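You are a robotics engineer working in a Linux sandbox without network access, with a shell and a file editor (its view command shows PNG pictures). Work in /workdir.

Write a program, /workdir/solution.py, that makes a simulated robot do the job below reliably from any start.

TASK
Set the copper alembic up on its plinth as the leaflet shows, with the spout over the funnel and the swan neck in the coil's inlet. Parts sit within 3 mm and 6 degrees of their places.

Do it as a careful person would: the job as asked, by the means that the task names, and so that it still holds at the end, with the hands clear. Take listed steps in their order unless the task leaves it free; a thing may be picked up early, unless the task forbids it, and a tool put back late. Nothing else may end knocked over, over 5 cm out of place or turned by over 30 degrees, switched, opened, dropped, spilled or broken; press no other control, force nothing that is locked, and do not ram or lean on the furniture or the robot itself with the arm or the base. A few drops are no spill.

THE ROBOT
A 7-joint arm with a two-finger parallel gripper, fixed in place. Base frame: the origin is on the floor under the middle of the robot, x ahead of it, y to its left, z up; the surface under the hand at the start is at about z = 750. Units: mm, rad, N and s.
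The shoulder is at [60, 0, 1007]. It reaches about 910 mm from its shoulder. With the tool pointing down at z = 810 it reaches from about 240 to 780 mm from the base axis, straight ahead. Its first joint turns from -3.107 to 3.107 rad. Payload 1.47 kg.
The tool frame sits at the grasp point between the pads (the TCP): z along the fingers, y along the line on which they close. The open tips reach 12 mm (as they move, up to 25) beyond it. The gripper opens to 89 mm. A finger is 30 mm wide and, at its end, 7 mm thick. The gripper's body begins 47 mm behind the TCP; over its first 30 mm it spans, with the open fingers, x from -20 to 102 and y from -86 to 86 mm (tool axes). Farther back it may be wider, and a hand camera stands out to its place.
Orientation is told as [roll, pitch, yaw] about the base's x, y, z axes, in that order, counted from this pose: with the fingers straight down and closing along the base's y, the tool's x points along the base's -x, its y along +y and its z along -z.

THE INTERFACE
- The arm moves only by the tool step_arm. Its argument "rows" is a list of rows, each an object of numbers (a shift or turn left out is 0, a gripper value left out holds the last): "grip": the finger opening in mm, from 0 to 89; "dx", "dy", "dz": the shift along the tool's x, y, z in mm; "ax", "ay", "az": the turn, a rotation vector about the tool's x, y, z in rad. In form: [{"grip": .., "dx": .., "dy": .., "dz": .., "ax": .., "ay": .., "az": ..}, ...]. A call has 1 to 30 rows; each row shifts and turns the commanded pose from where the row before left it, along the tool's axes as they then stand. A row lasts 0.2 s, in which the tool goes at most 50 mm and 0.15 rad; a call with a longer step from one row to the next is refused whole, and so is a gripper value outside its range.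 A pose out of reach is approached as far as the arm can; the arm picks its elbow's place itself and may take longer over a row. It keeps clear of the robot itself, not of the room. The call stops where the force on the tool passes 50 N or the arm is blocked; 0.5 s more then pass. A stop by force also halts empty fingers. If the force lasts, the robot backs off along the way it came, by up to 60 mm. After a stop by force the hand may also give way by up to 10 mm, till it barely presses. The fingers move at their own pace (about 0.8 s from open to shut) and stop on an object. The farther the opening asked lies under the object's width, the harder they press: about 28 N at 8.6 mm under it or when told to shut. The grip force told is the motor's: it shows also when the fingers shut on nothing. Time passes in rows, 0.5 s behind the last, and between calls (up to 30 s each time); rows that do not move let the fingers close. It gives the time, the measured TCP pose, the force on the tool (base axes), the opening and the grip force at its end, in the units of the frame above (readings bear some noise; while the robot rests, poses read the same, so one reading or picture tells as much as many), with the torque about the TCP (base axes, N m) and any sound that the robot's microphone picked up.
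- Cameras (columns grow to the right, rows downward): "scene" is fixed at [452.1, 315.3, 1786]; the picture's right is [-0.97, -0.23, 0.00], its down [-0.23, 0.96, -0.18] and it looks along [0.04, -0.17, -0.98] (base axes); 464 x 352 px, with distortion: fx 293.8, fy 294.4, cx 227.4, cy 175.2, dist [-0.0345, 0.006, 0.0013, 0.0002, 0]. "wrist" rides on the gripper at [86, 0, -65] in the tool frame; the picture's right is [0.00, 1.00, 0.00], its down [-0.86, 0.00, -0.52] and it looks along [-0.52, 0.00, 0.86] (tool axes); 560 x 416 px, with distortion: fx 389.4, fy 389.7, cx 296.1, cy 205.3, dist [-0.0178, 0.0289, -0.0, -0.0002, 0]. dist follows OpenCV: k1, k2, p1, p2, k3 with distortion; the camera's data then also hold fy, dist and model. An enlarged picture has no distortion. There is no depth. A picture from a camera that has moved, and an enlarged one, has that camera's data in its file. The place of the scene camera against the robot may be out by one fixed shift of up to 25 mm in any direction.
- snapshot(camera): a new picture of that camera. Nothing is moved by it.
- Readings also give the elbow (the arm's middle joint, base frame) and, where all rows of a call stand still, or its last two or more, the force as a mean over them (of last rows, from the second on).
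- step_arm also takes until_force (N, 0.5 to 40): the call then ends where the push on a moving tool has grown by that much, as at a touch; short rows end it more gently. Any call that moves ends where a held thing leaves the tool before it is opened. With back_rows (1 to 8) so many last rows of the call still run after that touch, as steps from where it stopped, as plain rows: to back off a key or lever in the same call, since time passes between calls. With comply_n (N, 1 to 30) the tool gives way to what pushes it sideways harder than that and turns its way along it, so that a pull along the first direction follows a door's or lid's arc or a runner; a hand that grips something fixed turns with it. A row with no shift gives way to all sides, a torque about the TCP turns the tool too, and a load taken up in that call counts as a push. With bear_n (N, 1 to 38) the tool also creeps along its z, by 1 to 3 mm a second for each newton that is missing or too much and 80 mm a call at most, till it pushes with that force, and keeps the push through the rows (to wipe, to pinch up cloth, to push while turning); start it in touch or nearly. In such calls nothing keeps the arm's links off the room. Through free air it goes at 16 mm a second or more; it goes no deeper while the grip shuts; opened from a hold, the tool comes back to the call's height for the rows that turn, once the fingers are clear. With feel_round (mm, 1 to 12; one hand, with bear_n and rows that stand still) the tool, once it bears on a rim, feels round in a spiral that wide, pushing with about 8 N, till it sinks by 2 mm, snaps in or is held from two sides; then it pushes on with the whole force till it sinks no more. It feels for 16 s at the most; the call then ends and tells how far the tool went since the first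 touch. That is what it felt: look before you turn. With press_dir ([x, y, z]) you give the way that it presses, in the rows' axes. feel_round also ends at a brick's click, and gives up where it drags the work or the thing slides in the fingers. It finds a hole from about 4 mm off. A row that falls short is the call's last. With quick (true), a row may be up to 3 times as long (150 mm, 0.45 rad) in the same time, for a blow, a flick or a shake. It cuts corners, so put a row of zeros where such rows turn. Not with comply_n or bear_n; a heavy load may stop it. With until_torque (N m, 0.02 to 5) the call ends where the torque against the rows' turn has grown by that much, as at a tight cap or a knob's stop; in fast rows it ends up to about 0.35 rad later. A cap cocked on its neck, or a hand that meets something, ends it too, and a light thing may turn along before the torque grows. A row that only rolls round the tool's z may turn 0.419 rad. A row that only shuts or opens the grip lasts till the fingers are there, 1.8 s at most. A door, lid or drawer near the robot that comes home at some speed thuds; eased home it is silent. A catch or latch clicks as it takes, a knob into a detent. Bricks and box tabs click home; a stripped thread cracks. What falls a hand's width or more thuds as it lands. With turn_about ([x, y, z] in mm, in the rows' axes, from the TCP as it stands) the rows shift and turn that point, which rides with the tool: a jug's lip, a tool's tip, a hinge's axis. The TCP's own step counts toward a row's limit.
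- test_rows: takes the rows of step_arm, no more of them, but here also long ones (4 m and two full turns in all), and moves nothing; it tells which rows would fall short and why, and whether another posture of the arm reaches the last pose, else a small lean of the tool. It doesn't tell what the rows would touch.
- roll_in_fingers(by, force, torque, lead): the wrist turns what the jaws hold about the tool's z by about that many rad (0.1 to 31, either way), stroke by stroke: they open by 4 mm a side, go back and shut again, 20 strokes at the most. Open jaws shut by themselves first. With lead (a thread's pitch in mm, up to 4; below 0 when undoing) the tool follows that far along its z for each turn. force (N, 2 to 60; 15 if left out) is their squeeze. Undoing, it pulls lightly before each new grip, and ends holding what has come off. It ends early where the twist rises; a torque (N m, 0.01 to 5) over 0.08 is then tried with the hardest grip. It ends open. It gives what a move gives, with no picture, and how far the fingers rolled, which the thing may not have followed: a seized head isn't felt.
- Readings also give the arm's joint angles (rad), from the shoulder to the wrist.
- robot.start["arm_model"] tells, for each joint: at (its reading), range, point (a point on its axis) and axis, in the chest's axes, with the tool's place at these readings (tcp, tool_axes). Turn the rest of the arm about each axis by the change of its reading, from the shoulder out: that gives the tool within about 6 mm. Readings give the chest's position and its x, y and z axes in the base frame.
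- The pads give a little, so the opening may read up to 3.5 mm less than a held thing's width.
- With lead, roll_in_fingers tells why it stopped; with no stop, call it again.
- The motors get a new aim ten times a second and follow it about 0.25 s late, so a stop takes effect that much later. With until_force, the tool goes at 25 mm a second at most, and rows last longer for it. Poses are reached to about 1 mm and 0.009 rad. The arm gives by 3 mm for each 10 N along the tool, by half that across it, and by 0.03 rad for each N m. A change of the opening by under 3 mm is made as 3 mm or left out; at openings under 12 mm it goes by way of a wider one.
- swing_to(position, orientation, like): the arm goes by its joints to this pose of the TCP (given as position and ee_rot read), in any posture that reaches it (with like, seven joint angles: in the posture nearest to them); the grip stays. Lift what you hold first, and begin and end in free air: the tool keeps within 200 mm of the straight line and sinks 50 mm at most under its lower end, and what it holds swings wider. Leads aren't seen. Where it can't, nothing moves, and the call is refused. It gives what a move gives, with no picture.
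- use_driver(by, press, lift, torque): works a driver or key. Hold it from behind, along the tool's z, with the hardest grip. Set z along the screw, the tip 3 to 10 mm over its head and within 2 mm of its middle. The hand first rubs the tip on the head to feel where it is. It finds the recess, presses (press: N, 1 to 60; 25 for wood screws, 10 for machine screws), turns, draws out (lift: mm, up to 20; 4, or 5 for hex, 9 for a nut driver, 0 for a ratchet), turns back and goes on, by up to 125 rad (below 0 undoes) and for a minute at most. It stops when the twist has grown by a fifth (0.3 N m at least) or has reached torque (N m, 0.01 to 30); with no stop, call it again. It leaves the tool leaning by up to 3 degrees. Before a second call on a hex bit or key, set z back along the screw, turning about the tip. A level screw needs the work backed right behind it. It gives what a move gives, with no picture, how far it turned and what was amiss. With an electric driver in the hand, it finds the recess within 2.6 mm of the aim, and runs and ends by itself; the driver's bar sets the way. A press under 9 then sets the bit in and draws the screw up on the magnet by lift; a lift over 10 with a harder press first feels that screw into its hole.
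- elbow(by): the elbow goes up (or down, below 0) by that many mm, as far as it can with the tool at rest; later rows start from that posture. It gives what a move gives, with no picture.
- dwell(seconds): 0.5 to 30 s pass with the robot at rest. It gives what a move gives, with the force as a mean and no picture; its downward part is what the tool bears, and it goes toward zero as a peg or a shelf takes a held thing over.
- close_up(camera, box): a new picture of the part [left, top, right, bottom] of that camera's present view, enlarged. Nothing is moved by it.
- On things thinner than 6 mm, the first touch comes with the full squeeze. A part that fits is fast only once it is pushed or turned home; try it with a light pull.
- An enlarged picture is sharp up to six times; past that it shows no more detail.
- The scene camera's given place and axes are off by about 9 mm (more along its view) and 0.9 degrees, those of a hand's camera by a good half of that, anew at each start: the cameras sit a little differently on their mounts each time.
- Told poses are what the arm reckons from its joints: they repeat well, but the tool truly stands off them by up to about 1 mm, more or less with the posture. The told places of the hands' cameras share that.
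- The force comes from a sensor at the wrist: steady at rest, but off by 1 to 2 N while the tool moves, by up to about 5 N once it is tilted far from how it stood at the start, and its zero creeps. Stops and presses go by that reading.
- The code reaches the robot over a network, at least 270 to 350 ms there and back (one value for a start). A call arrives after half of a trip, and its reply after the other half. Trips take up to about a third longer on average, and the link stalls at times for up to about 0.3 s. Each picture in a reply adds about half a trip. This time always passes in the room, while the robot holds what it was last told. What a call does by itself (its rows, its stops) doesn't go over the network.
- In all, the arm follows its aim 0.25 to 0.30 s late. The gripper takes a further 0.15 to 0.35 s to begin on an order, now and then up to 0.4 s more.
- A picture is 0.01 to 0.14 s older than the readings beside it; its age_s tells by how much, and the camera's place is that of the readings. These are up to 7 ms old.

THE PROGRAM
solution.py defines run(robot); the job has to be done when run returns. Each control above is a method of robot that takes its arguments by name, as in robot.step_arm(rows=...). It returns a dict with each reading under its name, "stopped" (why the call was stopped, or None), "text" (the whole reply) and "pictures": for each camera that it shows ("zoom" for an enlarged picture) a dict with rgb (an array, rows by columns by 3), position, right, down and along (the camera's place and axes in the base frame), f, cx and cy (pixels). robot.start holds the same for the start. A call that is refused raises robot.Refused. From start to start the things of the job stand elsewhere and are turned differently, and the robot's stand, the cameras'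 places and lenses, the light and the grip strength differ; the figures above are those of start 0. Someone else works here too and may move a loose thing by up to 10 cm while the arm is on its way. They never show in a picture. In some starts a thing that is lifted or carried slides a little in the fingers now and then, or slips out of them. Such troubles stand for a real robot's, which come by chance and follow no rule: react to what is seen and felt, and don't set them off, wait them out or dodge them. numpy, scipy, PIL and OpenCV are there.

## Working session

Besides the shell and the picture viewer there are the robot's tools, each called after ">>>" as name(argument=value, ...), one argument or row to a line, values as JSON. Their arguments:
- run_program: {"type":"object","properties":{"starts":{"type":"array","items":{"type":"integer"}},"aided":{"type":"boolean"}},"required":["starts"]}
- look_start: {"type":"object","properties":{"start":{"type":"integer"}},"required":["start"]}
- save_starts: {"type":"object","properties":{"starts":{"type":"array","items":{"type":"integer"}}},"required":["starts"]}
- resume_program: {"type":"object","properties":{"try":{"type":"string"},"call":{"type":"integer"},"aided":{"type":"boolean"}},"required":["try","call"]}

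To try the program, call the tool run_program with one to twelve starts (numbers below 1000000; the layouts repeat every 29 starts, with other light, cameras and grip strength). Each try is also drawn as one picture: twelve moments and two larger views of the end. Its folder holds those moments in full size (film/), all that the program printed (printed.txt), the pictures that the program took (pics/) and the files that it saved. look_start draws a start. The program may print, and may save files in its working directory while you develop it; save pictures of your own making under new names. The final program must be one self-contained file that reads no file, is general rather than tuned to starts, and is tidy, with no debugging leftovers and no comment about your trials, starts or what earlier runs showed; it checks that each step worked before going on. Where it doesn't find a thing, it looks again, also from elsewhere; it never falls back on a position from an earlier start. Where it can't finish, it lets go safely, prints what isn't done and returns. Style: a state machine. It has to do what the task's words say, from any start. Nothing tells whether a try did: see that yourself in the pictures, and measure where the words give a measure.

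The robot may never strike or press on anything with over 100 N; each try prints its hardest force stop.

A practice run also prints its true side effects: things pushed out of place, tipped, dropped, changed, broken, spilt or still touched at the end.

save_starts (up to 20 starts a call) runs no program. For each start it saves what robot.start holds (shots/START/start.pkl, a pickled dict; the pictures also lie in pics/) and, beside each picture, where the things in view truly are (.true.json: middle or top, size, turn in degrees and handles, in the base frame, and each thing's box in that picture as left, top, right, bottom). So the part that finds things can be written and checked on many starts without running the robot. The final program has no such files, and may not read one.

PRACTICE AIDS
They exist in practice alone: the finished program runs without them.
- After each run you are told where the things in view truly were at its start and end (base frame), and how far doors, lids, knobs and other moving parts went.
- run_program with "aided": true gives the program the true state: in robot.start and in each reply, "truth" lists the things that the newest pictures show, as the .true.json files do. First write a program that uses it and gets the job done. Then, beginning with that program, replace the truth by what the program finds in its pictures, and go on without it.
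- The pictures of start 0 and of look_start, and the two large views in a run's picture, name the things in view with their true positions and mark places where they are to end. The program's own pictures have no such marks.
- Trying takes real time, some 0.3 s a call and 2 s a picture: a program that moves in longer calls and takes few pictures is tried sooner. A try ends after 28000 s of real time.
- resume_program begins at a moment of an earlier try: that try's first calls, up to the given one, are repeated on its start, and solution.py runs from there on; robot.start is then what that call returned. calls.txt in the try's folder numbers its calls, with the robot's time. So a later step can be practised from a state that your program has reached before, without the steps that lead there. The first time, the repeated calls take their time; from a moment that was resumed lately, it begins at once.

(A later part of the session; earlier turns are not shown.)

```bash
cd /workdir; ls; wc -l src/*.py
```

```text
dev
log.txt
pics
runs
shots
solution.py
src
start0
view
   102 src/a_geometry.py
   219 src/b_solids.py
   163 src/c_kit.py
   228 src/d_fitting.py
   109 src/e_robot.py
   153 src/f_space.py
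   112 src/g_arm.py
    50 src/h_board.py
   262 src/i_survey.py
   186 src/j_planning.py
   181 src/k_scene.py
   249 src/l_skills.py
   290 src/m_job.py
  2304 total
```

```bash
cd /workdir; cat src/l_skills.py
```

```text
# --------------------------------------------------------- moving and looking

BACK = shift(0, 0, -BACK_OFF)
PLAIN, SURE, ABSENT = 0.58, 0.52, 0.27  # shares of a part's edges that its pictures show


def least_support(part):
    """The share of a part's edges that close pictures show at the least where it truly is."""
    return 0.3 if part.faint else 0.4


def best_fit(fits):
    """Of some (pose, fit) pairs, the one that the pictures support best."""
    return max(fits, key=lambda found: found[1].support)


class Skills:
    """What the robot knows, and the ways of moving and looking that the states share."""

    def __init__(self, robot):
        self.robot, self.arm = robot, Arm(robot)
        self.scene = self.mat = None
        self.part = self.transfer = None
        self.grasped, self.clearness = None, 0.0  # the part's pose in the tool's frame, and how well it showed
        self.lost = {}  # the last known points of the parts that have to be searched for
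        self.doubtful, self.mirages = set(), []
        self.attempts = Counter()

    def attempt(self, what, limit):
        """Count an attempt; tell whether it is within its limit."""
        self.attempts[what] += 1
        return self.attempts[what] <= limit

    def travel(self, tool, load=None):
        """Go to a pose: by swings of the joints where the hand is empty and they are free, else along rows."""
        arm, space = self.arm, self.scene.space(self.part if load else None)
        if not load and (legs := space.route(np.array(arm.reading["joint angles"]), tool, arm.opening)):
            with suppress(self.robot.Refused):
                for leg in legs:
                    arm.swing(leg[-1])
                return
        legs = space.route(solve_arm(arm.aim)[0][0], tool, self.transfer.width if load else arm.opening, load)
        if not legs:
            raise NoWay("no free way")
        arm.follow(legs)

    def withdraw(self):
        """Open the hand, draw it back from whatever it is at, and raise it over the loose parts."""
        arm, space = self.arm, self.scene.space()
        if arm.opening == 0 and arm.gap > 3:
            arm.grip(min(OPEN, round(arm.gap) + SLACK))
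        for tool in (arm.aim @ BACK, raised(arm.aim @ BACK, max(0, TABLE_HEIGHT + 110 - arm.aim[2, 3]))):
            if space.room(tool, arm.opening) > min(8, space.room(arm.aim, arm.opening)):
                arm.feel(tool, 10, 5)

    def visit(self, target, tools):
        """A list with a picture of a point from the first free one of some tool poses; empty if there is none."""
        space = self.scene.space()

        def free(tool):
            eye = (tool @ CAMERA)[:3, 3]
            return space.room(tool, OPEN) > TRAVEL_ROOM and space.line_room(eye, target + 100 * unit(eye - target)) > 20

        for tool in itertools.islice(filter(free, tools), 3):
            with suppress(NoWay):
                self.travel(tool)
                self.arm.grip(OPEN)
                return [self.arm.look()]
        return []

    def views_of(self, targets, distance, angles=((0.54, 0.0),)):
        """Pictures of some points, each from some (lean, roll) angles."""
        return [view for target in targets for lean, roll in angles
                for view in self.visit(target, vantages(target, distance, lean, roll))]

    def close_views(self, target):
        """Pictures of a point from two sides, taken from as near as there is room for."""
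        views = []
        for distance, roll in itertools.product((200, 260, 330), (1.0, 2.4)):
            if len(views) < 2:
                views += self.views_of([target], distance, ((0.2, -roll), (0.2, roll)))
        return views

    def board_views(self, spots):
        """Wide pictures of some spots, given in the board's frame."""
        return self.views_of([apply(self.scene.board, (*spot, MAT_Z)) for spot in spots], 430)

    def square_on(self, views, frame, cosine):
        """The picture that looks best along a frame's z axis; a new one is added if none does so well enough."""
        def squareness(camera):
            return abs(facing(frame, camera[:3, 3]))

        if max(squareness(view.pose) for view in views) < cosine:
            tools = np.concatenate([vantages(frame[:3, 3], 190, lean, roll)
                                    for lean in (0.2, 1.0) for roll in (-2.4, -1.2, 0, 1.2, 2.4)])
            tools = sorted(tools, key=lambda tool: -min(np.sqrt(cosine), squareness(tool @ CAMERA)))
            views += self.visit(frame[:3, 3], tools)
        return max(views, key=lambda view: squareness(view.pose))

    def sightings(self, views, parts, strictness=1.0):
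        """Look for some parts among all that is known of the others."""
        if not views:
            return []
        scene, survey = self.scene, Survey(views, self.scene.board, self.mat)
        survey.explain(*scene.things()[0], 8)
        survey.explain(RINGS, scene.plinth, 1)
        survey.explain(HOLDERS, scene.board, 0)
        for name in scene.places.keys() - {part.name for part in parts}:
            survey.explain(PARTS[name].shape, scene.places[name])
        return survey.find(parts, strictness, self.mirages)

    def perched(self, part):
        """A list with a sighting of a part that has come down on its seat, true or askew; empty if there is none."""
        def slid(guess):
            scores = sum(edginess(view, part.shape, guess, slides) for view in views)
            return np.max(scores), pose(slides[np.argmax(scores)]) @ guess

        seat, slides = self.scene.seat(part), ground_grid(np.eye(4), (-24, -24), (24.1, 24.1), 1.5, 0).reshape(-1, 3)
        views = self.views_of([apply(seat, part.shape.middle)], 240, ((0.7, -0.8), (0.7, 0.8)))
        perches = (0, 0), (0, part.sink), (0.2, min(part.sink, 12)), (0.2, part.sink), (0.5, part.sink + 8)
        guesses = [raised(turn(tilt * heading(angle), seat[:3, 3]) @ seat, height) @ spun
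                   for tilt, height in perches for angle in np.arange(6 if tilt else 1) * np.pi / 3
                   for spun in spins(6 if part.folds == 1 and not part.flat else 1)]
        guesses = [seat, *(guess for _, guess in sorted(map(slid, guesses), key=lambda found: -found[0])[:10])]
        place, fit = best_fit(self.refit(views, part, guess, (3, 3, 3, 0.12, 0.12, 0.3), (3, 1.8, 1))
                              for guess in guesses)
        return [Sighting(part, place, fit.support)] if fit.support > SURE else []

    def note(self, sightings):
        for seen in sightings:
            self.scene.places[seen.part.name] = seen.place
            self.lost.pop(seen.part.name, None)
            if seen.doubtful:
                self.doubtful.add(seen.part.name)

    def lose(self, part):
        self.lost[part.name] = self.scene.places.pop(part.name)[:3, 3]
        print(f"The {part.name} is not where it was.")

    def dismiss(self, part):
        """Give a part's place up as a mistaken one."""
        self.mirages.append(apply(self.scene.places[part.name], part.shape.centroid))
        self.lose(part)

    def refit(self, views, part, guess, leeway, blurs):
        """Fit a part to pictures in which the other things may hide some of it."""
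        return fit_pose(views, part.shape, guess, leeway, blurs, others=self.scene.things(part)[1:])

    def locate(self, views, part, guess):
        """A part's exact pose from close pictures, and its fit."""
        place, fit = best_fit(self.refit(views, part, start, (3, 3, 2, 0.08, 0.08, 0.1), (3, 1.8, 1, 0.6))
                              for start in guess @ spins(18)[:3 if part.name == "stove ring" else 1])
        if part.name == "coil" and fit.support > ABSENT:
            view = self.square_on(views, place @ shift(0, 0, 46), 0.985)
            place, fit = self.refit(views, part, fit_spoke(view, place), (1, 1, 1, 0.03, 0.03, 0.01), (1.5, 0.6))
            place = fit_spoke(view, place)
        if part.name == "bucket" and fit.support > ABSENT:
            place, fit = self.refit(views, part, fit_spout(views, place), (1, 1, 1, 0.03, 0.03, 0.03), (1.5, 0.6))
        return place, fit

    def faced(self, views, part, place):
        """The thermometer's pose with its face on the side that has the ticks."""
        view = self.square_on(views, place @ DIAL, 0.6)
        places = [self.refit(views, part, turned, (1, 1, 1, 0.04, 0.04, 0.06), (1.5, 0.8, 0.5))[0]
                  for turned in place @ spins(2)]
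        ticks = max(tick_contrast(view, fitted @ DIAL) for fitted in places) > 0.003
        return max(places, key=lambda fitted: facing(fitted @ DIAL, view.pose[:3, 3]) * (1 if ticks else -1))

    def check_others(self, views, part):
        """Make sure that the other loose parts in the pictures are still where they were."""
        scene = self.scene
        for other in scene.to_do():
            if other is not part and other.name in scene.places:
                middle = apply(scene.places[other.name], other.shape.middle)
                showing = [view for view in views if view.covers(view.project(middle), 15)
                           and not view.screened(middle[None], scene.things(other)[3:])[0]]
                if showing:
                    fit = self.refit(showing, other, scene.places[other.name], (2, 2, 1, 0.05, 0.05, 0.05), (2, 1))[1]
                    if fit.length > 60 and fit.support < ABSENT and self.attempt(("missed", other.name), 2):
                        self.lose(other)

    def look_at_load(self, leeway, search=True):
        """Take a picture and find in it how the part sits in the fingers; search: also if it has rolled or slid far."""
        arm, part = self.arm, self.part
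        if not self.holding():
            raise Setback(f"the {part.name} has left the fingers")
        view = arm.look()
        riding = copy.copy(view)
        riding.pose = CAMERA @ arm.mount
        others = [(other, inverse(arm.aim) @ place) for other, place in self.scene.things(part)[1:]]
        pads = (fingertip(arm.gap) - 9) * Z

        def fitted(guess, leeway, blurs=(1.2, 0.6, 0.35), spacing=1.5):
            leeway = np.maximum(leeway, (0, 0, 0, *part.play))
            return fit_pose([riding], part.shape, guess, leeway, blurs, spacing, others, pads)

        def ranked(fits):
            return sorted((found for found in fits if found[1].length > 0.5 * fit.length),
                          key=lambda found: -found[1].support)

        def bettered(fits, margin):
            better = [found for found in ranked(fits) if found[1].support > margin * fit.support]
            return better[0] if better else (self.grasped, fit)

        self.grasped, fit = fitted(self.grasped, leeway, (2.5, 1.2, 0.6, 0.35))
        if search and any(part.play):
            rolls = [turn(roll * unit(part.grips[0].line), part.grips[0].middle) for roll in (-0.25, -0.13, 0.13, 0.25)]
            self.grasped, fit = bettered([fitted(self.grasped @ roll, leeway) for roll in rolls], 1.06)
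        if search and fit.support < 0.87 * self.clearness:
            slides = [nudge((x, 0, z, 0, tilt, 0))
                      for x, z, tilt in itertools.product((-7, 0, 7), (-7, 0, 7, 14), (-0.25, 0, 0.25))]
            rough = ranked(fitted(slide @ self.grasped, (5, 0.7, 5, 0.03, 0.15, 0.03), (2.5, 1.2), 3.0)
                           for slide in slides)
            fine = [fitted(place, (1.5, 0.7, 1.5, 0.02, 0.04, 0.02)) for place, _ in rough[:4]]
            self.grasped, fit = bettered(fine, 1.27)
        if search:
            self.clearness = fit.support
            if fit.support < ABSENT:
                raise Setback(f"the {part.name} cannot be made out in the fingers")
        view.screens.append((part.shape, inverse(riding.pose) @ self.grasped))
        return view

    def holding(self):
        return self.grasped is not None and self.arm.laden and self.arm.gap > max(3, self.transfer.width - 12)

    def has_slid(self):
        """Whether the part sits in the fingers so differently that the way to its target has to be planned anew."""
        slide = self.grasped @ self.transfer.hold
        return np.linalg.norm(slide[:3, 3]) > 4 or np.linalg.norm(turn_between(np.eye(4), slide)) > 0.07

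    def reroute(self, resort):
        """Choose where to put the part down, held as it now is."""
        transfer = self.scene.landing(self.part, self.transfer, inverse(self.grasped), resort)
        if transfer is None:
            raise Setback(f"there is nowhere to put the {self.part.name}")
        self.transfer = transfer

    def apparent_target(self, views):
        """The transfer's target, moved to where the pictures show what is to bear the part."""
        scene, part, target = self.scene, self.part, self.transfer.target
        if not self.transfer.goal.sink:
            return target
        if not scene.near_seat(part, target):
            return fit_group(views, [(HOLDERS, scene.board)], target[:3, 3], scene.things(part)[3:])[0] @ target
        scene.register(views, part)
        for bearer in map(PARTS.get, part.bearers):
            scene.places[bearer.name], _ = self.refit(views, bearer, scene.places[bearer.name],
                                                      (0.4, 0.4, 0.15, 0.003, 0.003, 0.003), (0.8, 0.4))
        return scene.borne(part) @ nearest_alike(part, scene.seat(part), target)
```

```bash
cd /workdir; cat src/m_job.py
```

```text
# ---------------------------------------------------------- the state machine

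MAX_ATTEMPTS, MAX_SETBACKS, TIME_LIMIT = 20, 8, 3000.0
TABLE_SPOTS = (560, 80), (520, -220), (420, 380), (380, 0)
BOARD_SPOTS = (-300, -160), (-100, -160), (100, -160), (300, -160), (300, 80), (100, 80), (-100, 80), (-300, 80)
RIM_SPOTS = (-380, 220), (-130, 250), (420, 60), (420, -220), (150, -270), (-150, -270), (-400, -60)
AROUND = np.array([(-60, -60, 0), (60, -60, 0), (60, 60, 0), (-60, 60, 0)])
PROBES = [0 * X, *(1.4 * heading(k * np.pi / 3) for k in range(6)),
          *(2.5 * heading((k + 0.5) * np.pi / 3) for k in range(6))]


class Job(Skills):
    """Each state is a method that returns the next state, or None at the end.

    find_plinth, survey, then for each part: choose, inspect, grasp, carry, insert, release, check; at last review.
    A missing part leads to search, one that is hemmed in to make_room, and a failed step to recover or give_up.
    """

    def __init__(self, robot):
        super().__init__(robot)
        self.awkward = {}  # the costs of the parts that would be hard to reach once the still has grown
        self.early = False  # whether the part at hand is only being put aside
        self.shaken = False  # whether something may have fallen on the still

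    def run(self):
        state = self.find_plinth
        while state:
            try:
                state = state()
            except Exception as trouble:
                print(f"{state.__name__}: {trouble}")
                state = self.after_setback(state)
            if state and self.arm.reading["time_s"] > TIME_LIMIT:
                state = self.give_up
        amiss = [name for name, part in PARTS.items() if not (self.scene and self.scene.fits(part, 1.3))]
        print("Not on its seat: " + ", ".join(amiss) if amiss else "The alembic is set up.")

    def after_setback(self, state):
        """The state that follows one that has failed."""
        if state == self.give_up:
            return None
        if not self.attempt(("setbacks", self.part and self.part.name), MAX_SETBACKS):
            return self.give_up
        return self.recover if self.part else self.find_plinth

    def find_plinth(self):
        """Look over the table from high up till the plinth shows."""
        arm = self.arm
        if not self.attempt("plinth", 3):
            return self.give_up
        arm.glide(raised(arm.aim, 1220 - arm.aim[2, 3]), stride=45)
        for spot in TABLE_SPOTS:
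            arm.swing(vantages(np.array([*spot, TABLE_HEIGHT]), 600, 0.54, 0)[0])
            plinth = spot_plinth(arm.look())
            if plinth is not None:
                plinth = pose(plinth[:3, 3]) @ turn(np.arctan2(plinth[1, 0], plinth[0, 0]) * Z)
                self.scene = Scene(plinth, plinth)
                return self.survey
        raise Setback("the plinth is not to be seen")

    def survey(self):
        """Calibrate the camera on the plinth and the board, and find the leaflet and the parts."""
        scene, arm = self.scene, self.arm
        close = self.views_of([scene.plinth[:3, 3]], 270,
                              ((0.3, -2.2), (0.6, -1.2), (1.2, 0), (0, 0), (0.6, 1.2), (0.3, 2.2)))
        wide = self.board_views(BOARD_SPOTS)
        mount, board, plinth, fit = calibrate(close + wide, scene.plinth)
        if fit.support < 0.4:
            raise Setback("the board does not look as it should")
        arm.mount, scene.board, scene.plinth = mount, board, plinth
        for view in wide:
            view.pose = view.told @ mount
        self.mat = mat_tint(wide, board)
        scene.leaflet = Survey(wide, board, self.mat).leaflet()
        self.lost = dict.fromkeys(PARTS)
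        self.note(self.sightings(wide, scene.to_do()))
        for part in scene.to_do():
            if part.name in scene.places:
                transfer = scene.when_due(part).plan(part)
                if transfer is None or transfer.cost > EASY_COST:
                    self.awkward[part.name] = transfer.cost if transfer else np.inf
        return self.choose

    def choose(self):
        """Turn to the leaflet's next part, or to an awkward one that had better be put aside first."""
        to_do = self.scene.to_do()
        if not to_do:
            return self.review
        self.part, self.early = to_do[0], False
        if self.part.name not in self.scene.places:
            if self.attempts["searched", self.part.name] > 3:
                return self.give_up
            self.lost.setdefault(self.part.name)
        if self.lost:
            return self.search
        if self.shaken:
            return self.review
        for part in to_do[1:]:
            transfer = part.name in self.awkward and part.name in self.scene.places and self.scene.plan_ahead(part)
            if transfer and transfer.cost < self.awkward[part.name] - 1:
                self.part, self.early = part, True
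                break
        return self.inspect

    def search(self):
        """Look for the lost parts: round their last places, then over the board, then beyond its rim."""
        scene, strictness = self.scene, max(0.55, 0.88 - 0.12 * self.attempts["searched", self.part.name])
        for name, last in list(self.lost.items()):
            if last is not None and scene.space().over_plinth(last):
                self.note(self.perched(PARTS[name]))
            if last is not None and name in self.lost:
                views = self.views_of((*last[:2], TABLE_HEIGHT) + AROUND, 340)
                self.note(self.sightings(views, [PARTS[name]], strictness))
        views = []
        for spots in (BOARD_SPOTS, RIM_SPOTS):
            if self.lost:
                views += self.board_views(spots)
                self.note(self.sightings(views, scene.to_do(), strictness))
        self.attempts.update(("searched", name) for name in self.lost)
        self.lost.clear()
        return self.choose

    def inspect(self):
        """Measure the part from close by and, unless it is on its seat, plan its transfer."""
        scene, part = self.scene, self.part
        if not self.attempt(part.name, MAX_ATTEMPTS):
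            return self.give_up
        views = self.close_views(apply(scene.places[part.name], part.shape.middle))
        on_seat = scene.near_seat(part, scene.places[part.name])
        if on_seat:
            scene.register(views, part)
        guess = scene.places[part.name]
        place, fit = self.locate(views, part, guess)
        if not on_seat and (fit.support < SURE or part.name in self.doubtful):
            self.doubtful.discard(part.name)
            for seen in self.sightings(views, [part], 0.7):
                place, fit = best_fit([(place, fit), self.locate(views, part, seen.place)])
        if fit.support < least_support(part):
            self.dismiss(part)
            return self.choose
        scene.places[part.name] = place
        self.check_others(views, part)
        if self.lost or np.linalg.norm(apply(place, part.shape.middle) - apply(guess, part.shape.middle)) > 30:
            return self.choose
        if part.name == "thermometer":
            scene.places[part.name] = self.faced(views, part, place)
        if scene.seated(part):
            return self.choose
        self.transfer = scene.plan_ahead(part) if self.early else scene.plan(part)
        return self.grasp if self.transfer else self.make_room

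    def make_room(self):
        """Where a part cannot be reached, have what is in the way put aside, and look at the part anew."""
        part = self.part
        print(f"The {part.name} cannot be reached as it lies.")
        self.doubtful.add(part.name)
        self.awkward.pop(part.name, None)
        blocker = not self.early and self.scene.blocker(part)
        if blocker:
            self.awkward[blocker.name] = np.inf
        return self.choose if self.early or self.attempt(("reached", part.name), 3) else self.give_up

    def grasp(self):
        """Take a last look at the part, close the fingers on it and lift it."""
        arm, part, transfer = self.arm, self.part, self.transfer
        arm.grip(transfer.width + SLACK)
        self.travel(transfer.source @ transfer.hold @ BACK)
        views = [arm.look()]
        place, fit = self.refit(views, part, transfer.source, (1, 1, 0.5, 0.01, 0.01, 0.015), (2, 1, 0.5))
        self.check_others(views, part)
        if fit.support < least_support(part) - 0.05 or self.lost:
            raise Setback(f"things have changed round the {part.name}")
        tool = place @ transfer.hold
        touched = arm.feel(tool @ shift(0, 0, -30), 7, 5) or arm.feel(tool, 7, 4)
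        if touched and np.linalg.norm((arm.aim - tool)[:3, 3]) > 2:
            raise Setback(f"the hand met something at the {part.name}")
        arm.grip(0)
        if not -4.5 < arm.gap - transfer.width < 2:
            raise Setback(f"the {part.name} is not in the fingers")
        self.grasped, self.clearness = inverse(tool_of(arm.reading)) @ place, fit.support
        self.awkward.pop(part.name, None)
        self.attempts["held"] = 0
        arm.follow([self.scene.space(part).lift(tool, transfer.width, (part.shape, self.grasped), transfer.lift)], 18)
        self.look_at_load((1.0, 0.7, 1.0, 0.02, 0.03, 0.02))
        return self.carry

    def carry(self):
        """Bring the part over its target."""
        if self.has_slid():
            self.reroute(FORMER)
        hover = raised(self.transfer.target, self.transfer.goal.rise + LIFT)
        self.travel(hover @ inverse(self.grasped), (self.part.shape, self.grasped))
        return self.insert

    def insert(self):
        """Lower the part; where it meets a rim, lift it and try a little aside."""
        arm, part, goal = self.arm, self.part, self.transfer.goal
        views = [self.look_at_load((0.8, 0.4, 0.8, 0.01, 0.025, 0.01))]
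        if self.has_slid():
            return self.carry
        tool = self.apparent_target(views) @ inverse(self.grasped)
        arm.glide(raised(tool, goal.rise + 12), raised(tool, goal.sink + 8), stride=10)
        for aside in PROBES if goal.sink else PROBES[:1]:
            views = [views[0], self.look_at_load((0.4, 0.3, 0.4, 0.005, 0.01, 0.005))]
            if self.has_slid():
                arm.glide(raised(arm.aim, goal.rise + LIFT - goal.sink - 8))
                return self.carry
            target = self.apparent_target(views)
            tool = pose(aside) @ target @ inverse(self.grasped)
            arm.glide(raised(tool, goal.sink + 3))
            arm.trim(raised(tool, goal.sink + 3))
            if arm.creep(raised(tool, -3), 3) and 2 < (arm.aim - tool)[2, 3] < goal.sink - 3:
                arm.creep(raised(tool, -2), 6)
            self.look_at_load((0.4, 0.3, 0.4, 0.005, 0.01, 0.005), search=False)
            place = arm.aim @ self.grasped
            short, tilt = (place - target)[2, 3], angle_between(place[:3, 2], target[:3, 2])
            if goal.sink and short < min(6, goal.sink / 2) and tilt < 0.07:
                self.scene.places[part.name] = pose(target[:3, 3], place[:3, :3])
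                return self.release
            if not goal.sink and short < 8:
                self.scene.places[part.name] = goal.final.places[0] @ inverse(goal.places[0]) @ place
                return self.release
            arm.glide(raised(arm.aim, goal.sink + 8 - short), stride=5)
        arm.glide(raised(arm.aim, goal.rise + LIFT - goal.sink - 8))
        raise Setback(f"the {part.name} does not go home")

    def release(self):
        """Open the fingers and draw them back."""
        self.arm.grip(self.transfer.width + SLACK)
        self.grasped = None
        self.arm.glide(self.arm.aim @ BACK, stride=8)
        return self.check

    def check(self):
        """See where the part has come to rest; on its seat it is inspected too, unless one picture makes all plain."""
        scene, part, views = self.scene, self.part, [self.arm.look()]
        if scene.near_seat(part, scene.places[part.name]):
            scene.seatings[part.name] += 1
            scene.register(views, part)
        scene.places[part.name], fit = self.refit(views, part, scene.places[part.name],
                                                  (0.7, 0.7, 0.3, 0.005, 0.005, 0.02), (1.5, 0.8, 0.4))
        self.early = False
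        return self.inspect if scene.seated(part) and (part.folds == 1 or fit.support < PLAIN) else self.choose

    def review(self):
        """Look the still over from the front, to see that what was seated still is."""
        scene, self.shaken = self.scene, False
        views = self.views_of(apply(scene.plinth, [(-70, 0, 170), (60, 0, 110)]), 290, ((1.5, 0),))
        bearing = set()
        for part in filter(scene.seated, reversed(PARTS.values())):
            fit = self.refit(views, part, scene.places[part.name], (1, 1, 0.5, 0.01, 0.01, 0.02), (2, 1, 0.6))[1]
            if part.name in bearing or (fit.length > 100 and fit.support > ABSENT):
                bearing.update(part.bearers)
            elif fit.length > 100 and self.attempt(("missed", part.name), 2):
                self.lose(part)
        return self.choose if scene.to_do() else None

    def recover(self):
        """Put down what is still held, or else free the hand; then take the part up afresh."""
        arm, scene, part = self.arm, self.scene, self.part
        if self.holding():
            self.clearness = 1.0
            self.look_at_load((1.5, 0.7, 1.5, 0.02, 0.04, 0.02))
            self.reroute(min(FORMER + self.attempts["held"], ANYHOW))
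            self.attempts["held"] += 1
            return self.carry
        self.doubtful.add(part.name)
        if self.grasped is not None:
            scene.places[part.name], self.grasped = arm.aim @ self.grasped, None
            self.shaken = scene.space().over_plinth(scene.places[part.name][:3, 3])
            self.lose(part)
        elif part.name in scene.places and self.attempts["setbacks", part.name] % 3 == 0:
            self.dismiss(part)
        self.withdraw()
        return self.choose

    def give_up(self):
        """Let go of what is held, on something that bears it, and draw back."""
        arm = self.arm
        if self.holding():
            with suppress(Setback, self.robot.Refused):
                self.reroute(ANYHOW)
                self.carry()
            arm.feel(raised(arm.aim, TABLE_HEIGHT - arm.aim[2, 3]), 3, 3)
        if self.part:
            self.withdraw()


def run(robot):
    Job(robot).run()
```

```bash
cd /workdir; cat src/k_scene.py src/d_fitting.py
```

```text
# ------------------------------------------------------------------ the scene

HOLDER_DEPTH, PLAY, EASY_COST = 12.0, 0.3, 6.0
SEAT_LIMITS = np.array([3.0, 2.2, 0.08])
FORMER, STAGE, ANYHOW = range(3)


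def rocked(shape, place):
    """The turn in which a shape comes to rest on level ground, rocking on while its middle sinks."""
    skin, turned = shape.fine_skin - shape.centroid, pose(axes=place[:3, :3])
    corners = skin[ConvexHull(skin).vertices]
    for step in (0.06, 0.02, 0.005):
        rocks = np.array([np.eye(4), *(turn(step * spun[:3, 0]) for spun in spins(24))])
        while k := np.argmax((corners @ (rocks @ turned)[:, 2, :3].T).min(0) + 0.6 * step * (np.arange(25) == 0)):
            turned = rocks[k] @ turned
    return turned


def tipped(shape):
    """Turns about the rim of a round shape's foot from which it safely falls back upright."""
    foot = shape.skin[shape.skin[:, 2] < 0.3, 0].max()
    angle = 0.55 * np.arctan2(foot, 1.1 * shape.centroid[2])
    return [turn(angle * spun[:3, 1], foot * spun[:3, 0]) for spun in spins(8)]


def nearest_alike(part, seat, place):
    """Of the poses in which a part looks as it does on its seat, the nearest to a given one."""
    return max(part.alike(seat), key=lambda alike: (alike * place)[:3, :3].sum())


def misfit(part, place, seat):
    """How far a part stands from a seat: sideways, in height and in angle."""
    away = apply(place, part.shape.middle) - apply(seat, part.shape.middle)
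    angle = (angle_between(place[:3, 2], seat[:3, 2]) if part.folds == ROUND
             else np.linalg.norm(turn_between(place, nearest_alike(part, seat, place))))
    return np.hypot(*away[:2]), abs(away[2]), angle


class Scene:
    """Where the board, the plinth, the leaflet and the parts were last seen."""

    def __init__(self, board, plinth):
        self.board, self.plinth, self.leaflet, self.places = board, plinth, None, {}
        self.seatings = Counter()

    def seat(self, part):
        return self.plinth @ part.seat

    def fits(self, part, lenience):
        return (part.name in self.places
                and (misfit(part, self.places[part.name], self.seat(part)) < lenience * SEAT_LIMITS).all())

    def seated(self, part):
        """Whether a part is on its seat, or so nearly that taking it up again would not help."""
        return (self.fits(part, 1.5 if self.seatings[part.name] > 1 else 1) or self.fits(part, 3)
                and any(part.name in other.bearers and self.fits(other, 2) for other in PARTS.values()))

    def near_seat(self, part, place):
        return np.less(misfit(part, place, self.seat(part))[:2], (12, part.sink + 12)).all()

    def to_do(self):
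        return [part for part in PARTS.values() if not self.seated(part)]

    def things(self, without=None):
        """(shape, pose) pairs: the leaflet, the plinth, the holders, and then the parts."""
        leaflet = (UNSEEN, self.board) if self.leaflet is None else (LEAFLET, self.leaflet)
        return [leaflet, (PLINTH, self.plinth), (HOLDERS, self.board),
                *((PARTS[name].shape, place) for name, place in self.places.items() if PARTS[name] is not without)]

    def space(self, without=None):
        return Space(self.board, self.things(without))

    def register(self, views, without):
        """Move the plinth and all that is on it to where the pictures show it and the seated parts."""
        things = [(PLINTH, self.plinth), *((part.shape, self.places[part.name]) for part in PARTS.values()
                                           if part is not without and self.seated(part))]
        motion = fit_group(views, things, self.seat(without)[:3, 3], self.things(without)[3:])[0]
        self.places.update({name: motion @ place for name, place in self.places.items()
                            if self.near_seat(PARTS[name], place)})
        self.plinth = motion @ self.plinth

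    def borne(self, part):
        """The motion that takes a part's seat to where its bearers stand, less what their play can make up."""
        wanted, found = [], []
        for bearer in map(PARTS.get, part.bearers):
            mouth = bearer.shape.skin[:, 2].max() * Z
            wanted.append(apply(self.seat(bearer), mouth))
            away = (apply(self.places[bearer.name], mouth) - wanted[-1]) * (1, 1, 0)
            found.append(wanted[-1] + unit(away) * max(0, np.linalg.norm(away) - PLAY))
        motion = pose(found[0] - wanted[0]) if found else np.eye(4)
        if len(found) > 1:
            motion = motion @ turn(aligning(*((b - a) * (1, 1, 0) for a, b in (wanted, found))), wanted[0])
            motion = pose((found[1] - apply(motion, wanted[1])) * (0.25, 0.25, 0)) @ motion
        return motion

    def when_due(self, part):
        """The scene as it will be when it is a part's turn."""
        later = copy.deepcopy(self)
        for earlier in itertools.takewhile(lambda other: other is not part, self.to_do()):
            later.places[earlier.name] = self.seat(earlier)
        return later

    def source(self, holds):
        part, place = holds.part, self.places[holds.part.name]
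        rise = part.sink + part.covers if self.near_seat(part, place) else HOLDER_DEPTH
        return Rest(holds, place, self.space(part), rise=rise)

    def destination(self, holds):
        part = holds.part
        return Rest(holds, self.seat(part), self.space(part), part.sink, part.sink + part.covers)

    def free_spots(self, part, space, count):
        """Roomy spots on the mat, within easy reach and not far from a part."""
        spots = ground_grid(self.board, (-300, -150), (300, 70), 15, MAT_Z).reshape(-1, 3)
        room = cKDTree(space.cloud[len(space.rim):, :2]).query(spots[:, :2])[0] - min(part.shape.radius, 50)
        far = (0.12 * np.abs(np.hypot(*spots[:, :2].T) - 480)
               + 0.04 * np.linalg.norm(spots - self.places[part.name][:3, 3], axis=1))
        merit = np.where(room > 12, np.minimum(room, 70) - far, -np.inf)
        for _ in range(count):
            if merit.max() > -np.inf:
                best = spots[merit.argmax()]
                merit[np.linalg.norm(spots - best, axis=1) < 120] = -np.inf
                yield best

    def stages(self, holds, space, anyhow=False):
        """Rests at which a part can be put down to be taken in another way; anyhow: on the mat, even if it topples."""
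        def laid(spot, turned, final=None):
            return Rest(holds, settled(self.board, part.shape, pose(spot - apply(turned, part.shape.middle)) @ turned),
                        space, final=final)

        part, rests = holds.part, []
        now = pose(axes=self.places[part.name][:3, :3])
        sides = [(lying, steady) for lying, apt in ((now, now[2, 2] > -0.8), (turn(-1.65 * Y), now[2, 2] < -0.3))
                 if apt and (steady := rocked(part.shape, lying))[2, 2] < 0.8]
        for spot in self.free_spots(part, space, 2):
            upright = [laid(spot, spun) for spun in spins(1 if part.folds > 1 else 8) if part.stands or anyhow]
            rests += upright
            rests += [laid(spot, spun @ lying, laid(spot, spun @ steady))
                      for lying, steady in sides for spun in spins(8)]
            rests += [Rest(holds, settled(self.board, part.shape, rest.places[0] @ tip), space, final=rest)
                      for rest in upright if sides and part.folds > 1 for tip in tipped(part.shape)]
        if not anyhow:
            rests += [Rest(holds, self.board @ seat, space, HOLDER_DEPTH, HOLDER_DEPTH) for seat in part.holder]
        return [rest for rest in rests if space.load_room(part.shape, raised(rest.places[0], rest.rise + 6)) > 4]

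    def plan(self, part):
        """The next transfer that brings a part towards its seat, or None."""
        for spare in (False, True):
            holds = all_holds(part.name, spare)
            ends = [self.source(holds), self.destination(holds)]
            transfer = first_transfer(ends)
            if transfer is None or transfer.cost > EASY_COST:
                transfer = first_transfer(ends + self.stages(holds, self.space(part)))
            if transfer:
                return transfer

    def blocker(self, part):
        """A loose part without which a part could be taken, or None."""
        for other in self.to_do():
            if other is not part and other.name in self.places:
                cleared = copy.deepcopy(self)
                apart = np.linalg.norm((cleared.places.pop(other.name) - self.places[part.name])[:3, 3])
                if apart < 170 and cleared.plan(part):
                    return other

    def plan_ahead(self, part):
        """A transfer that puts a part aside now, to where it can be reached when it is due, or None."""
        holds, later = all_holds(part.name, False), self.when_due(part)
        space = Space(self.board, self.things(part) + later.things(part))
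        return first_transfer([self.source(holds), later.destination(holds), *self.stages(holds, space)], direct=False)

    def landing(self, part, transfer, hold, resort):
        """A transfer for a part that is in the hand, or None.

        From a given resort on, it tries the former target, then the stages, and at last the bare mat.
        """
        holds, space = Holds(part, [(hold, transfer.width, 0.0, (0,))], least_room=1.0), self.space(part)
        former = Rest(holds, transfer.target, space, transfer.goal.sink, transfer.goal.rise)
        goal = (resort <= FORMER and cheapest([former]) or resort <= STAGE and cheapest(self.stages(holds, space))
                or cheapest(self.stages(holds, space, anyhow=True)))
        return goal and replace(transfer, hold=hold, target=goal.spun(0), goal=goal)
# -------------------------------------------------------------- edge fitting


class View:
    """A picture without distortion, its camera's told and true pose, and the screens that ride with the camera."""

    def __init__(self, picture):
        self.f, self.centre = picture["f"], np.array([picture["cx"], picture["cy"]])
        self.rgb = picture["rgb"]
        if "dist" in picture:
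            told = np.array([[self.f, 0, self.centre[0]], [0, picture["fy"], self.centre[1]], [0, 0, 1]])
            ideal = told.copy()
            ideal[1, 1] = self.f
            maps = cv2.initUndistortRectifyMap(told, np.array(picture["dist"], float), None, ideal,
                                               self.rgb.shape[1::-1], cv2.CV_32FC1)
            self.rgb = cv2.remap(self.rgb, *maps, cv2.INTER_CUBIC, borderMode=cv2.BORDER_REPLICATE)
        axes = Rotation.from_matrix(np.c_[picture["right"], picture["down"], picture["along"]])
        self.told = pose(picture["position"], axes.as_matrix())
        self.pose = self.told
        self.size = np.array(self.rgb.shape[1::-1])
        self.screens = []

    @cached_property
    def tones(self):
        return cv2.GaussianBlur(np.sqrt(self.rgb.astype(np.float32) + 12), (0, 0), 0.8)

    def pixels(self, local):
        return self.centre + self.f * local[..., :2] / np.maximum(local[..., 2:], 1e-3)

    def project(self, points):
        return self.pixels(apply(inverse(self.pose), points))

    def covers(self, pixels, border=2):
        return ((pixels > border) & (pixels < self.size - 1 - border)).all(-1)

    def rays(self, pixels):
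        flat = (np.asarray(pixels, float) - self.centre) / self.f
        return np.concatenate([flat, np.ones_like(flat[..., :1])], -1) @ self.pose[:3, :3].T

    def screened(self, points, others=()):
        """Which points the hand or the given (shape, pose) pairs hide."""
        hidden = np.zeros(len(points), bool)
        for shape, place in [*((s, self.pose @ p) for s, p in self.screens), *others]:
            back, live = inverse(place), ~hidden
            hidden[live] = shape.hides(apply(back, points[live]), apply(back, self.pose[:3, 3]))
        return hidden


def sample(image, pixels):
    pixels = pixels.astype(np.float32)
    return cv2.remap(image, pixels[..., 0], pixels[..., 1], cv2.INTER_LINEAR,
                     borderMode=cv2.BORDER_REPLICATE)


def visible_edges(view, shape, place, spacing, others=()):
    rows = shape.edges(apply(inverse(place), view.pose[:3, 3]), spacing)
    rows = rows[view.covers(view.project(apply(place, rows[:, :3])), 4)]
    return rows[~view.screened(apply(place, rows[:, :3]), others)]


def edginess(view, shape, place, slides):
    """How much of a shape's outline lies on edges of a picture, for each of some small slides."""
    rows, middle = visible_edges(view, shape, place, 2.5), apply(place, shape.middle)
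    if not len(rows):
        return 0.0
    points = view.project(apply(place, rows[:, :3]))
    across = unit(view.project(apply(place, rows[:, :3] + 0.1 * rows[:, 3:6])) - points)[:, ::-1] * (1, -1)
    points = points + (view.project(middle + slides) - view.project(middle))[:, None]
    step = ((sample(view.tones, points + across) - sample(view.tones, points - across)) ** 2).sum(-1) / 4
    return step / (step + Match.FAINT ** 2) @ rows[:, 6] / rows[:, 6].sum()


class Match:
    """The picture's edges that lie within reach of a shape's edges."""

    PEAKS, FAINT = 5, 0.22

    def __init__(self, view, rows, relative, reach):
        self.view, self.points, self.weights = view, rows[:, :3], rows[:, 6]
        local = apply(relative, self.points)
        self.origin = view.pixels(local)
        self.scale = view.f / np.median(local[:, 2])
        along = view.pixels(local + 0.1 * rows[:, 3:6] @ relative[:3, :3].T) - self.origin
        self.weights = self.weights * np.minimum(1, np.linalg.norm(along, axis=1) / (0.07 * self.scale))
        along = unit(along)
        self.across = along[:, ::-1] * (1, -1)
        span = int(np.ceil(reach * self.scale)) + 3
        steps = np.arange(-span, span + 1)
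        line = self.origin[:, None] + steps[:, None] * self.across[:, None]
        strips = [sample(view.tones, line + k * along[:, None]) for k in (-1.5, 0, 1.5)]
        tones = sum(strips) / 3
        slope = np.linalg.norm(tones[:, 2:] - tones[:, :-2], axis=-1) / 2
        lengthwise = np.linalg.norm(strips[2] - strips[0], axis=-1)[:, 2:-2] / 3
        left, mid, right = slope[:, :-2], slope[:, 1:-1], slope[:, 2:]
        offsets = steps[2:-2] + 0.5 * (left - right) / np.minimum(left + right - 2 * mid, -1e-6)
        strength = np.maximum(mid - 1.5 * lengthwise, 0) ** 2
        strength = strength / (strength + self.FAINT ** 2)
        strength *= (mid > left) & (mid >= right) & view.covers(line[:, 2:-2])
        best = np.argsort(-strength * np.exp(-0.5 * (steps[2:-2] / span) ** 2), axis=1)[:, :self.PEAKS]
        self.strength = np.take_along_axis(strength, best, 1)
        self.offsets = np.where(self.strength > 0, np.take_along_axis(offsets, best, 1), 0)

    def travel(self, relative):
        """How far each point has gone across its edge, in pixels."""
        return ((self.view.pixels(apply(relative, self.points)) - self.origin) * self.across).sum(1)

    def pull(self, relative, blur):
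        """Each point's wanted move in mm, its weight and its support."""
        miss = (self.offsets - self.travel(relative)[:, None]) / self.scale
        width = max(blur, 0.7 / self.scale)
        votes = self.strength * np.exp(-0.5 * (miss / width) ** 2)
        total = votes.sum(1)
        return ((votes * miss).sum(1) / (total + 1e-9), self.weights * total / (total + 0.3) / width ** 2,
                votes.max(1))


@dataclass
class Fit:
    """Fitted values, the share of the shapes' edges that the pictures show, and those edges' length."""
    values: np.ndarray
    support: float
    length: float


def fit_edges(pairs, poses_of, leeway, blurs, spacing, others=()):
    """Find the values at which shapes best lie on the edges of pictures.

    pairs lists (view, shape); poses_of(values) gives a (camera pose, shape
    pose) for each. leeway is each value's prior spread about zero, and blurs
    are the ever finer distances in mm over which edges attract.
    """
    leeway = np.asarray(leeway, float)
    values = np.zeros(len(leeway))

    def relatives(v):
        return [inverse(camera) @ place for camera, place in poses_of(v)]

    for blur in blurs:
        matches = {}
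        for k, ((view, shape), (camera, place)) in enumerate(zip(pairs, poses_of(values))):
            rows = visible_edges(view, shape, view.pose @ inverse(camera) @ place, spacing,
                                 [other for other in others if other[0] is not shape])
            if len(rows) > 5:
                matches[k] = Match(view, rows, inverse(camera) @ place, 3 * blur)
        if not matches:
            return Fit(values, 0.0, 0.0)
        now = relatives(values)
        moved = [relatives(values + 1e-4 * e) for e in np.eye(len(values))]
        slopes = {k: np.array([m.travel(r[k]) - m.travel(now[k]) for r in moved]).T / (1e-4 * m.scale)
                  for k, m in matches.items()}
        for _ in range(6):
            normal, force = np.diag(leeway ** -2.0), -values / leeway ** 2
            for k, match in matches.items():
                miss, weight, _ = match.pull(now[k], blur)
                weighted = slopes[k].T * weight * spacing / 8
                normal += weighted @ slopes[k]
                force += weighted @ miss
            values = values + 1.4 * np.linalg.solve(normal, force)
            now = relatives(values)
    count = sum(m.weights.sum() for m in matches.values())
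    support = sum(m.weights @ m.pull(now[k], blurs[-1])[2] for k, m in matches.items())
    return Fit(values, support / count, count * spacing)


def fit_pose(views, shape, guess, leeway, blurs, spacing=1.5, others=(), about=None):
    """Refine a pose; leeway holds three shifts and three turns in outer axes, about the middle or a point."""
    about = apply(guess, shape.middle) if about is None else about

    def poses_of(values):
        place = nudge(values, about) @ guess
        return [(view.pose, place) for view in views]

    fit = fit_edges([(view, shape) for view in views], poses_of, leeway, blurs, spacing, others)
    return nudge(fit.values, about) @ guess, fit


def fit_group(views, things, about, others):
    """The shift and level turn about a point that brings (shape, pose) pairs onto the pictures' edges.

    It is a small one, unless the things have plainly been pushed.
    """
    def motion(values):
        return nudge([*values[:3], 0, 0, values[3]], about)

    def poses_of(values):
        moved = motion(values)
        return [(view.pose, moved @ place) for view in views for _, place in things]

    pairs = [(view, shape) for view in views for shape, _ in things]
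    fit = fit_edges(pairs, poses_of, (1, 1, 0.6, 0.002), (1.5, 0.8, 0.4), 2.0, others)
    if fit.support < 0.25:
        pushed = fit_edges(pairs, poses_of, (8, 8, 0.6, 0.02), (7, 4, 2.5, 1.5, 0.8, 0.4), 2.0, others)
        fit = pushed if pushed.support > fit.support + 0.2 else fit
    return motion(fit.values), fit


def fit_spoke(view, place):
    """Turn the coil about its axis till its spoke lies on a bright streak of a picture."""
    places = place @ spins(360)
    red = sample(view.tones, view.project([apply(turned, SPOKE) for turned in places]))[..., 0].mean(1)
    streak = 2 * red - np.roll(red, 25) - np.roll(red, -25)
    return places[sum(np.roll(streak, k) for k in range(-5, 6)).argmax()]


def fit_spout(views, place):
    """Turn the bucket about its axis till its spout lies on a yellow streak between two edges."""
    places, scores = place @ spins(180), 0
    for view in views:
        pixels = view.project([apply(turned, SPOUT.solids[0].stations(1.5)[0][3:20]) for turned in places])
        yellow = np.log(sample(view.tones, pixels)) @ (0, 1, -1)
        streak = (yellow - np.maximum(np.roll(yellow, 6, 0), np.roll(yellow, -6, 0))).mean(1)
        edges = np.hstack([edginess(view, SPOUT, turned, np.zeros((1, 3))) for turned in places])
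        scores += np.maximum(streak, 0) * edges ** 2
    return places[scores.argmax()]


def facing(dial, eye):
    """The cosine of the angle between a dial's axis and the way to an eye."""
    return dial[:3, 2] @ unit(eye - dial[:3, 3])


def tick_contrast(view, dial):
    """How strongly the dial's sixteenths of a turn are marked on the side that a picture shows."""
    angles, depth = np.linspace(-2.3, 2.3, 120), 6.2 * np.sign(facing(dial, view.pose[:3, 3]))
    rings = [np.c_[r * np.sin(angles), r * np.cos(angles), 0 * angles + depth] for r in (9.5, 10.5, 11.5)]
    tones = sample(view.tones, view.project(apply(dial, rings))).mean(-1)
    ripple = (tones / tones.mean() - 1) * np.hanning(len(angles))
    return np.abs(ripple @ np.exp(16j * angles)).max() / len(angles)
```

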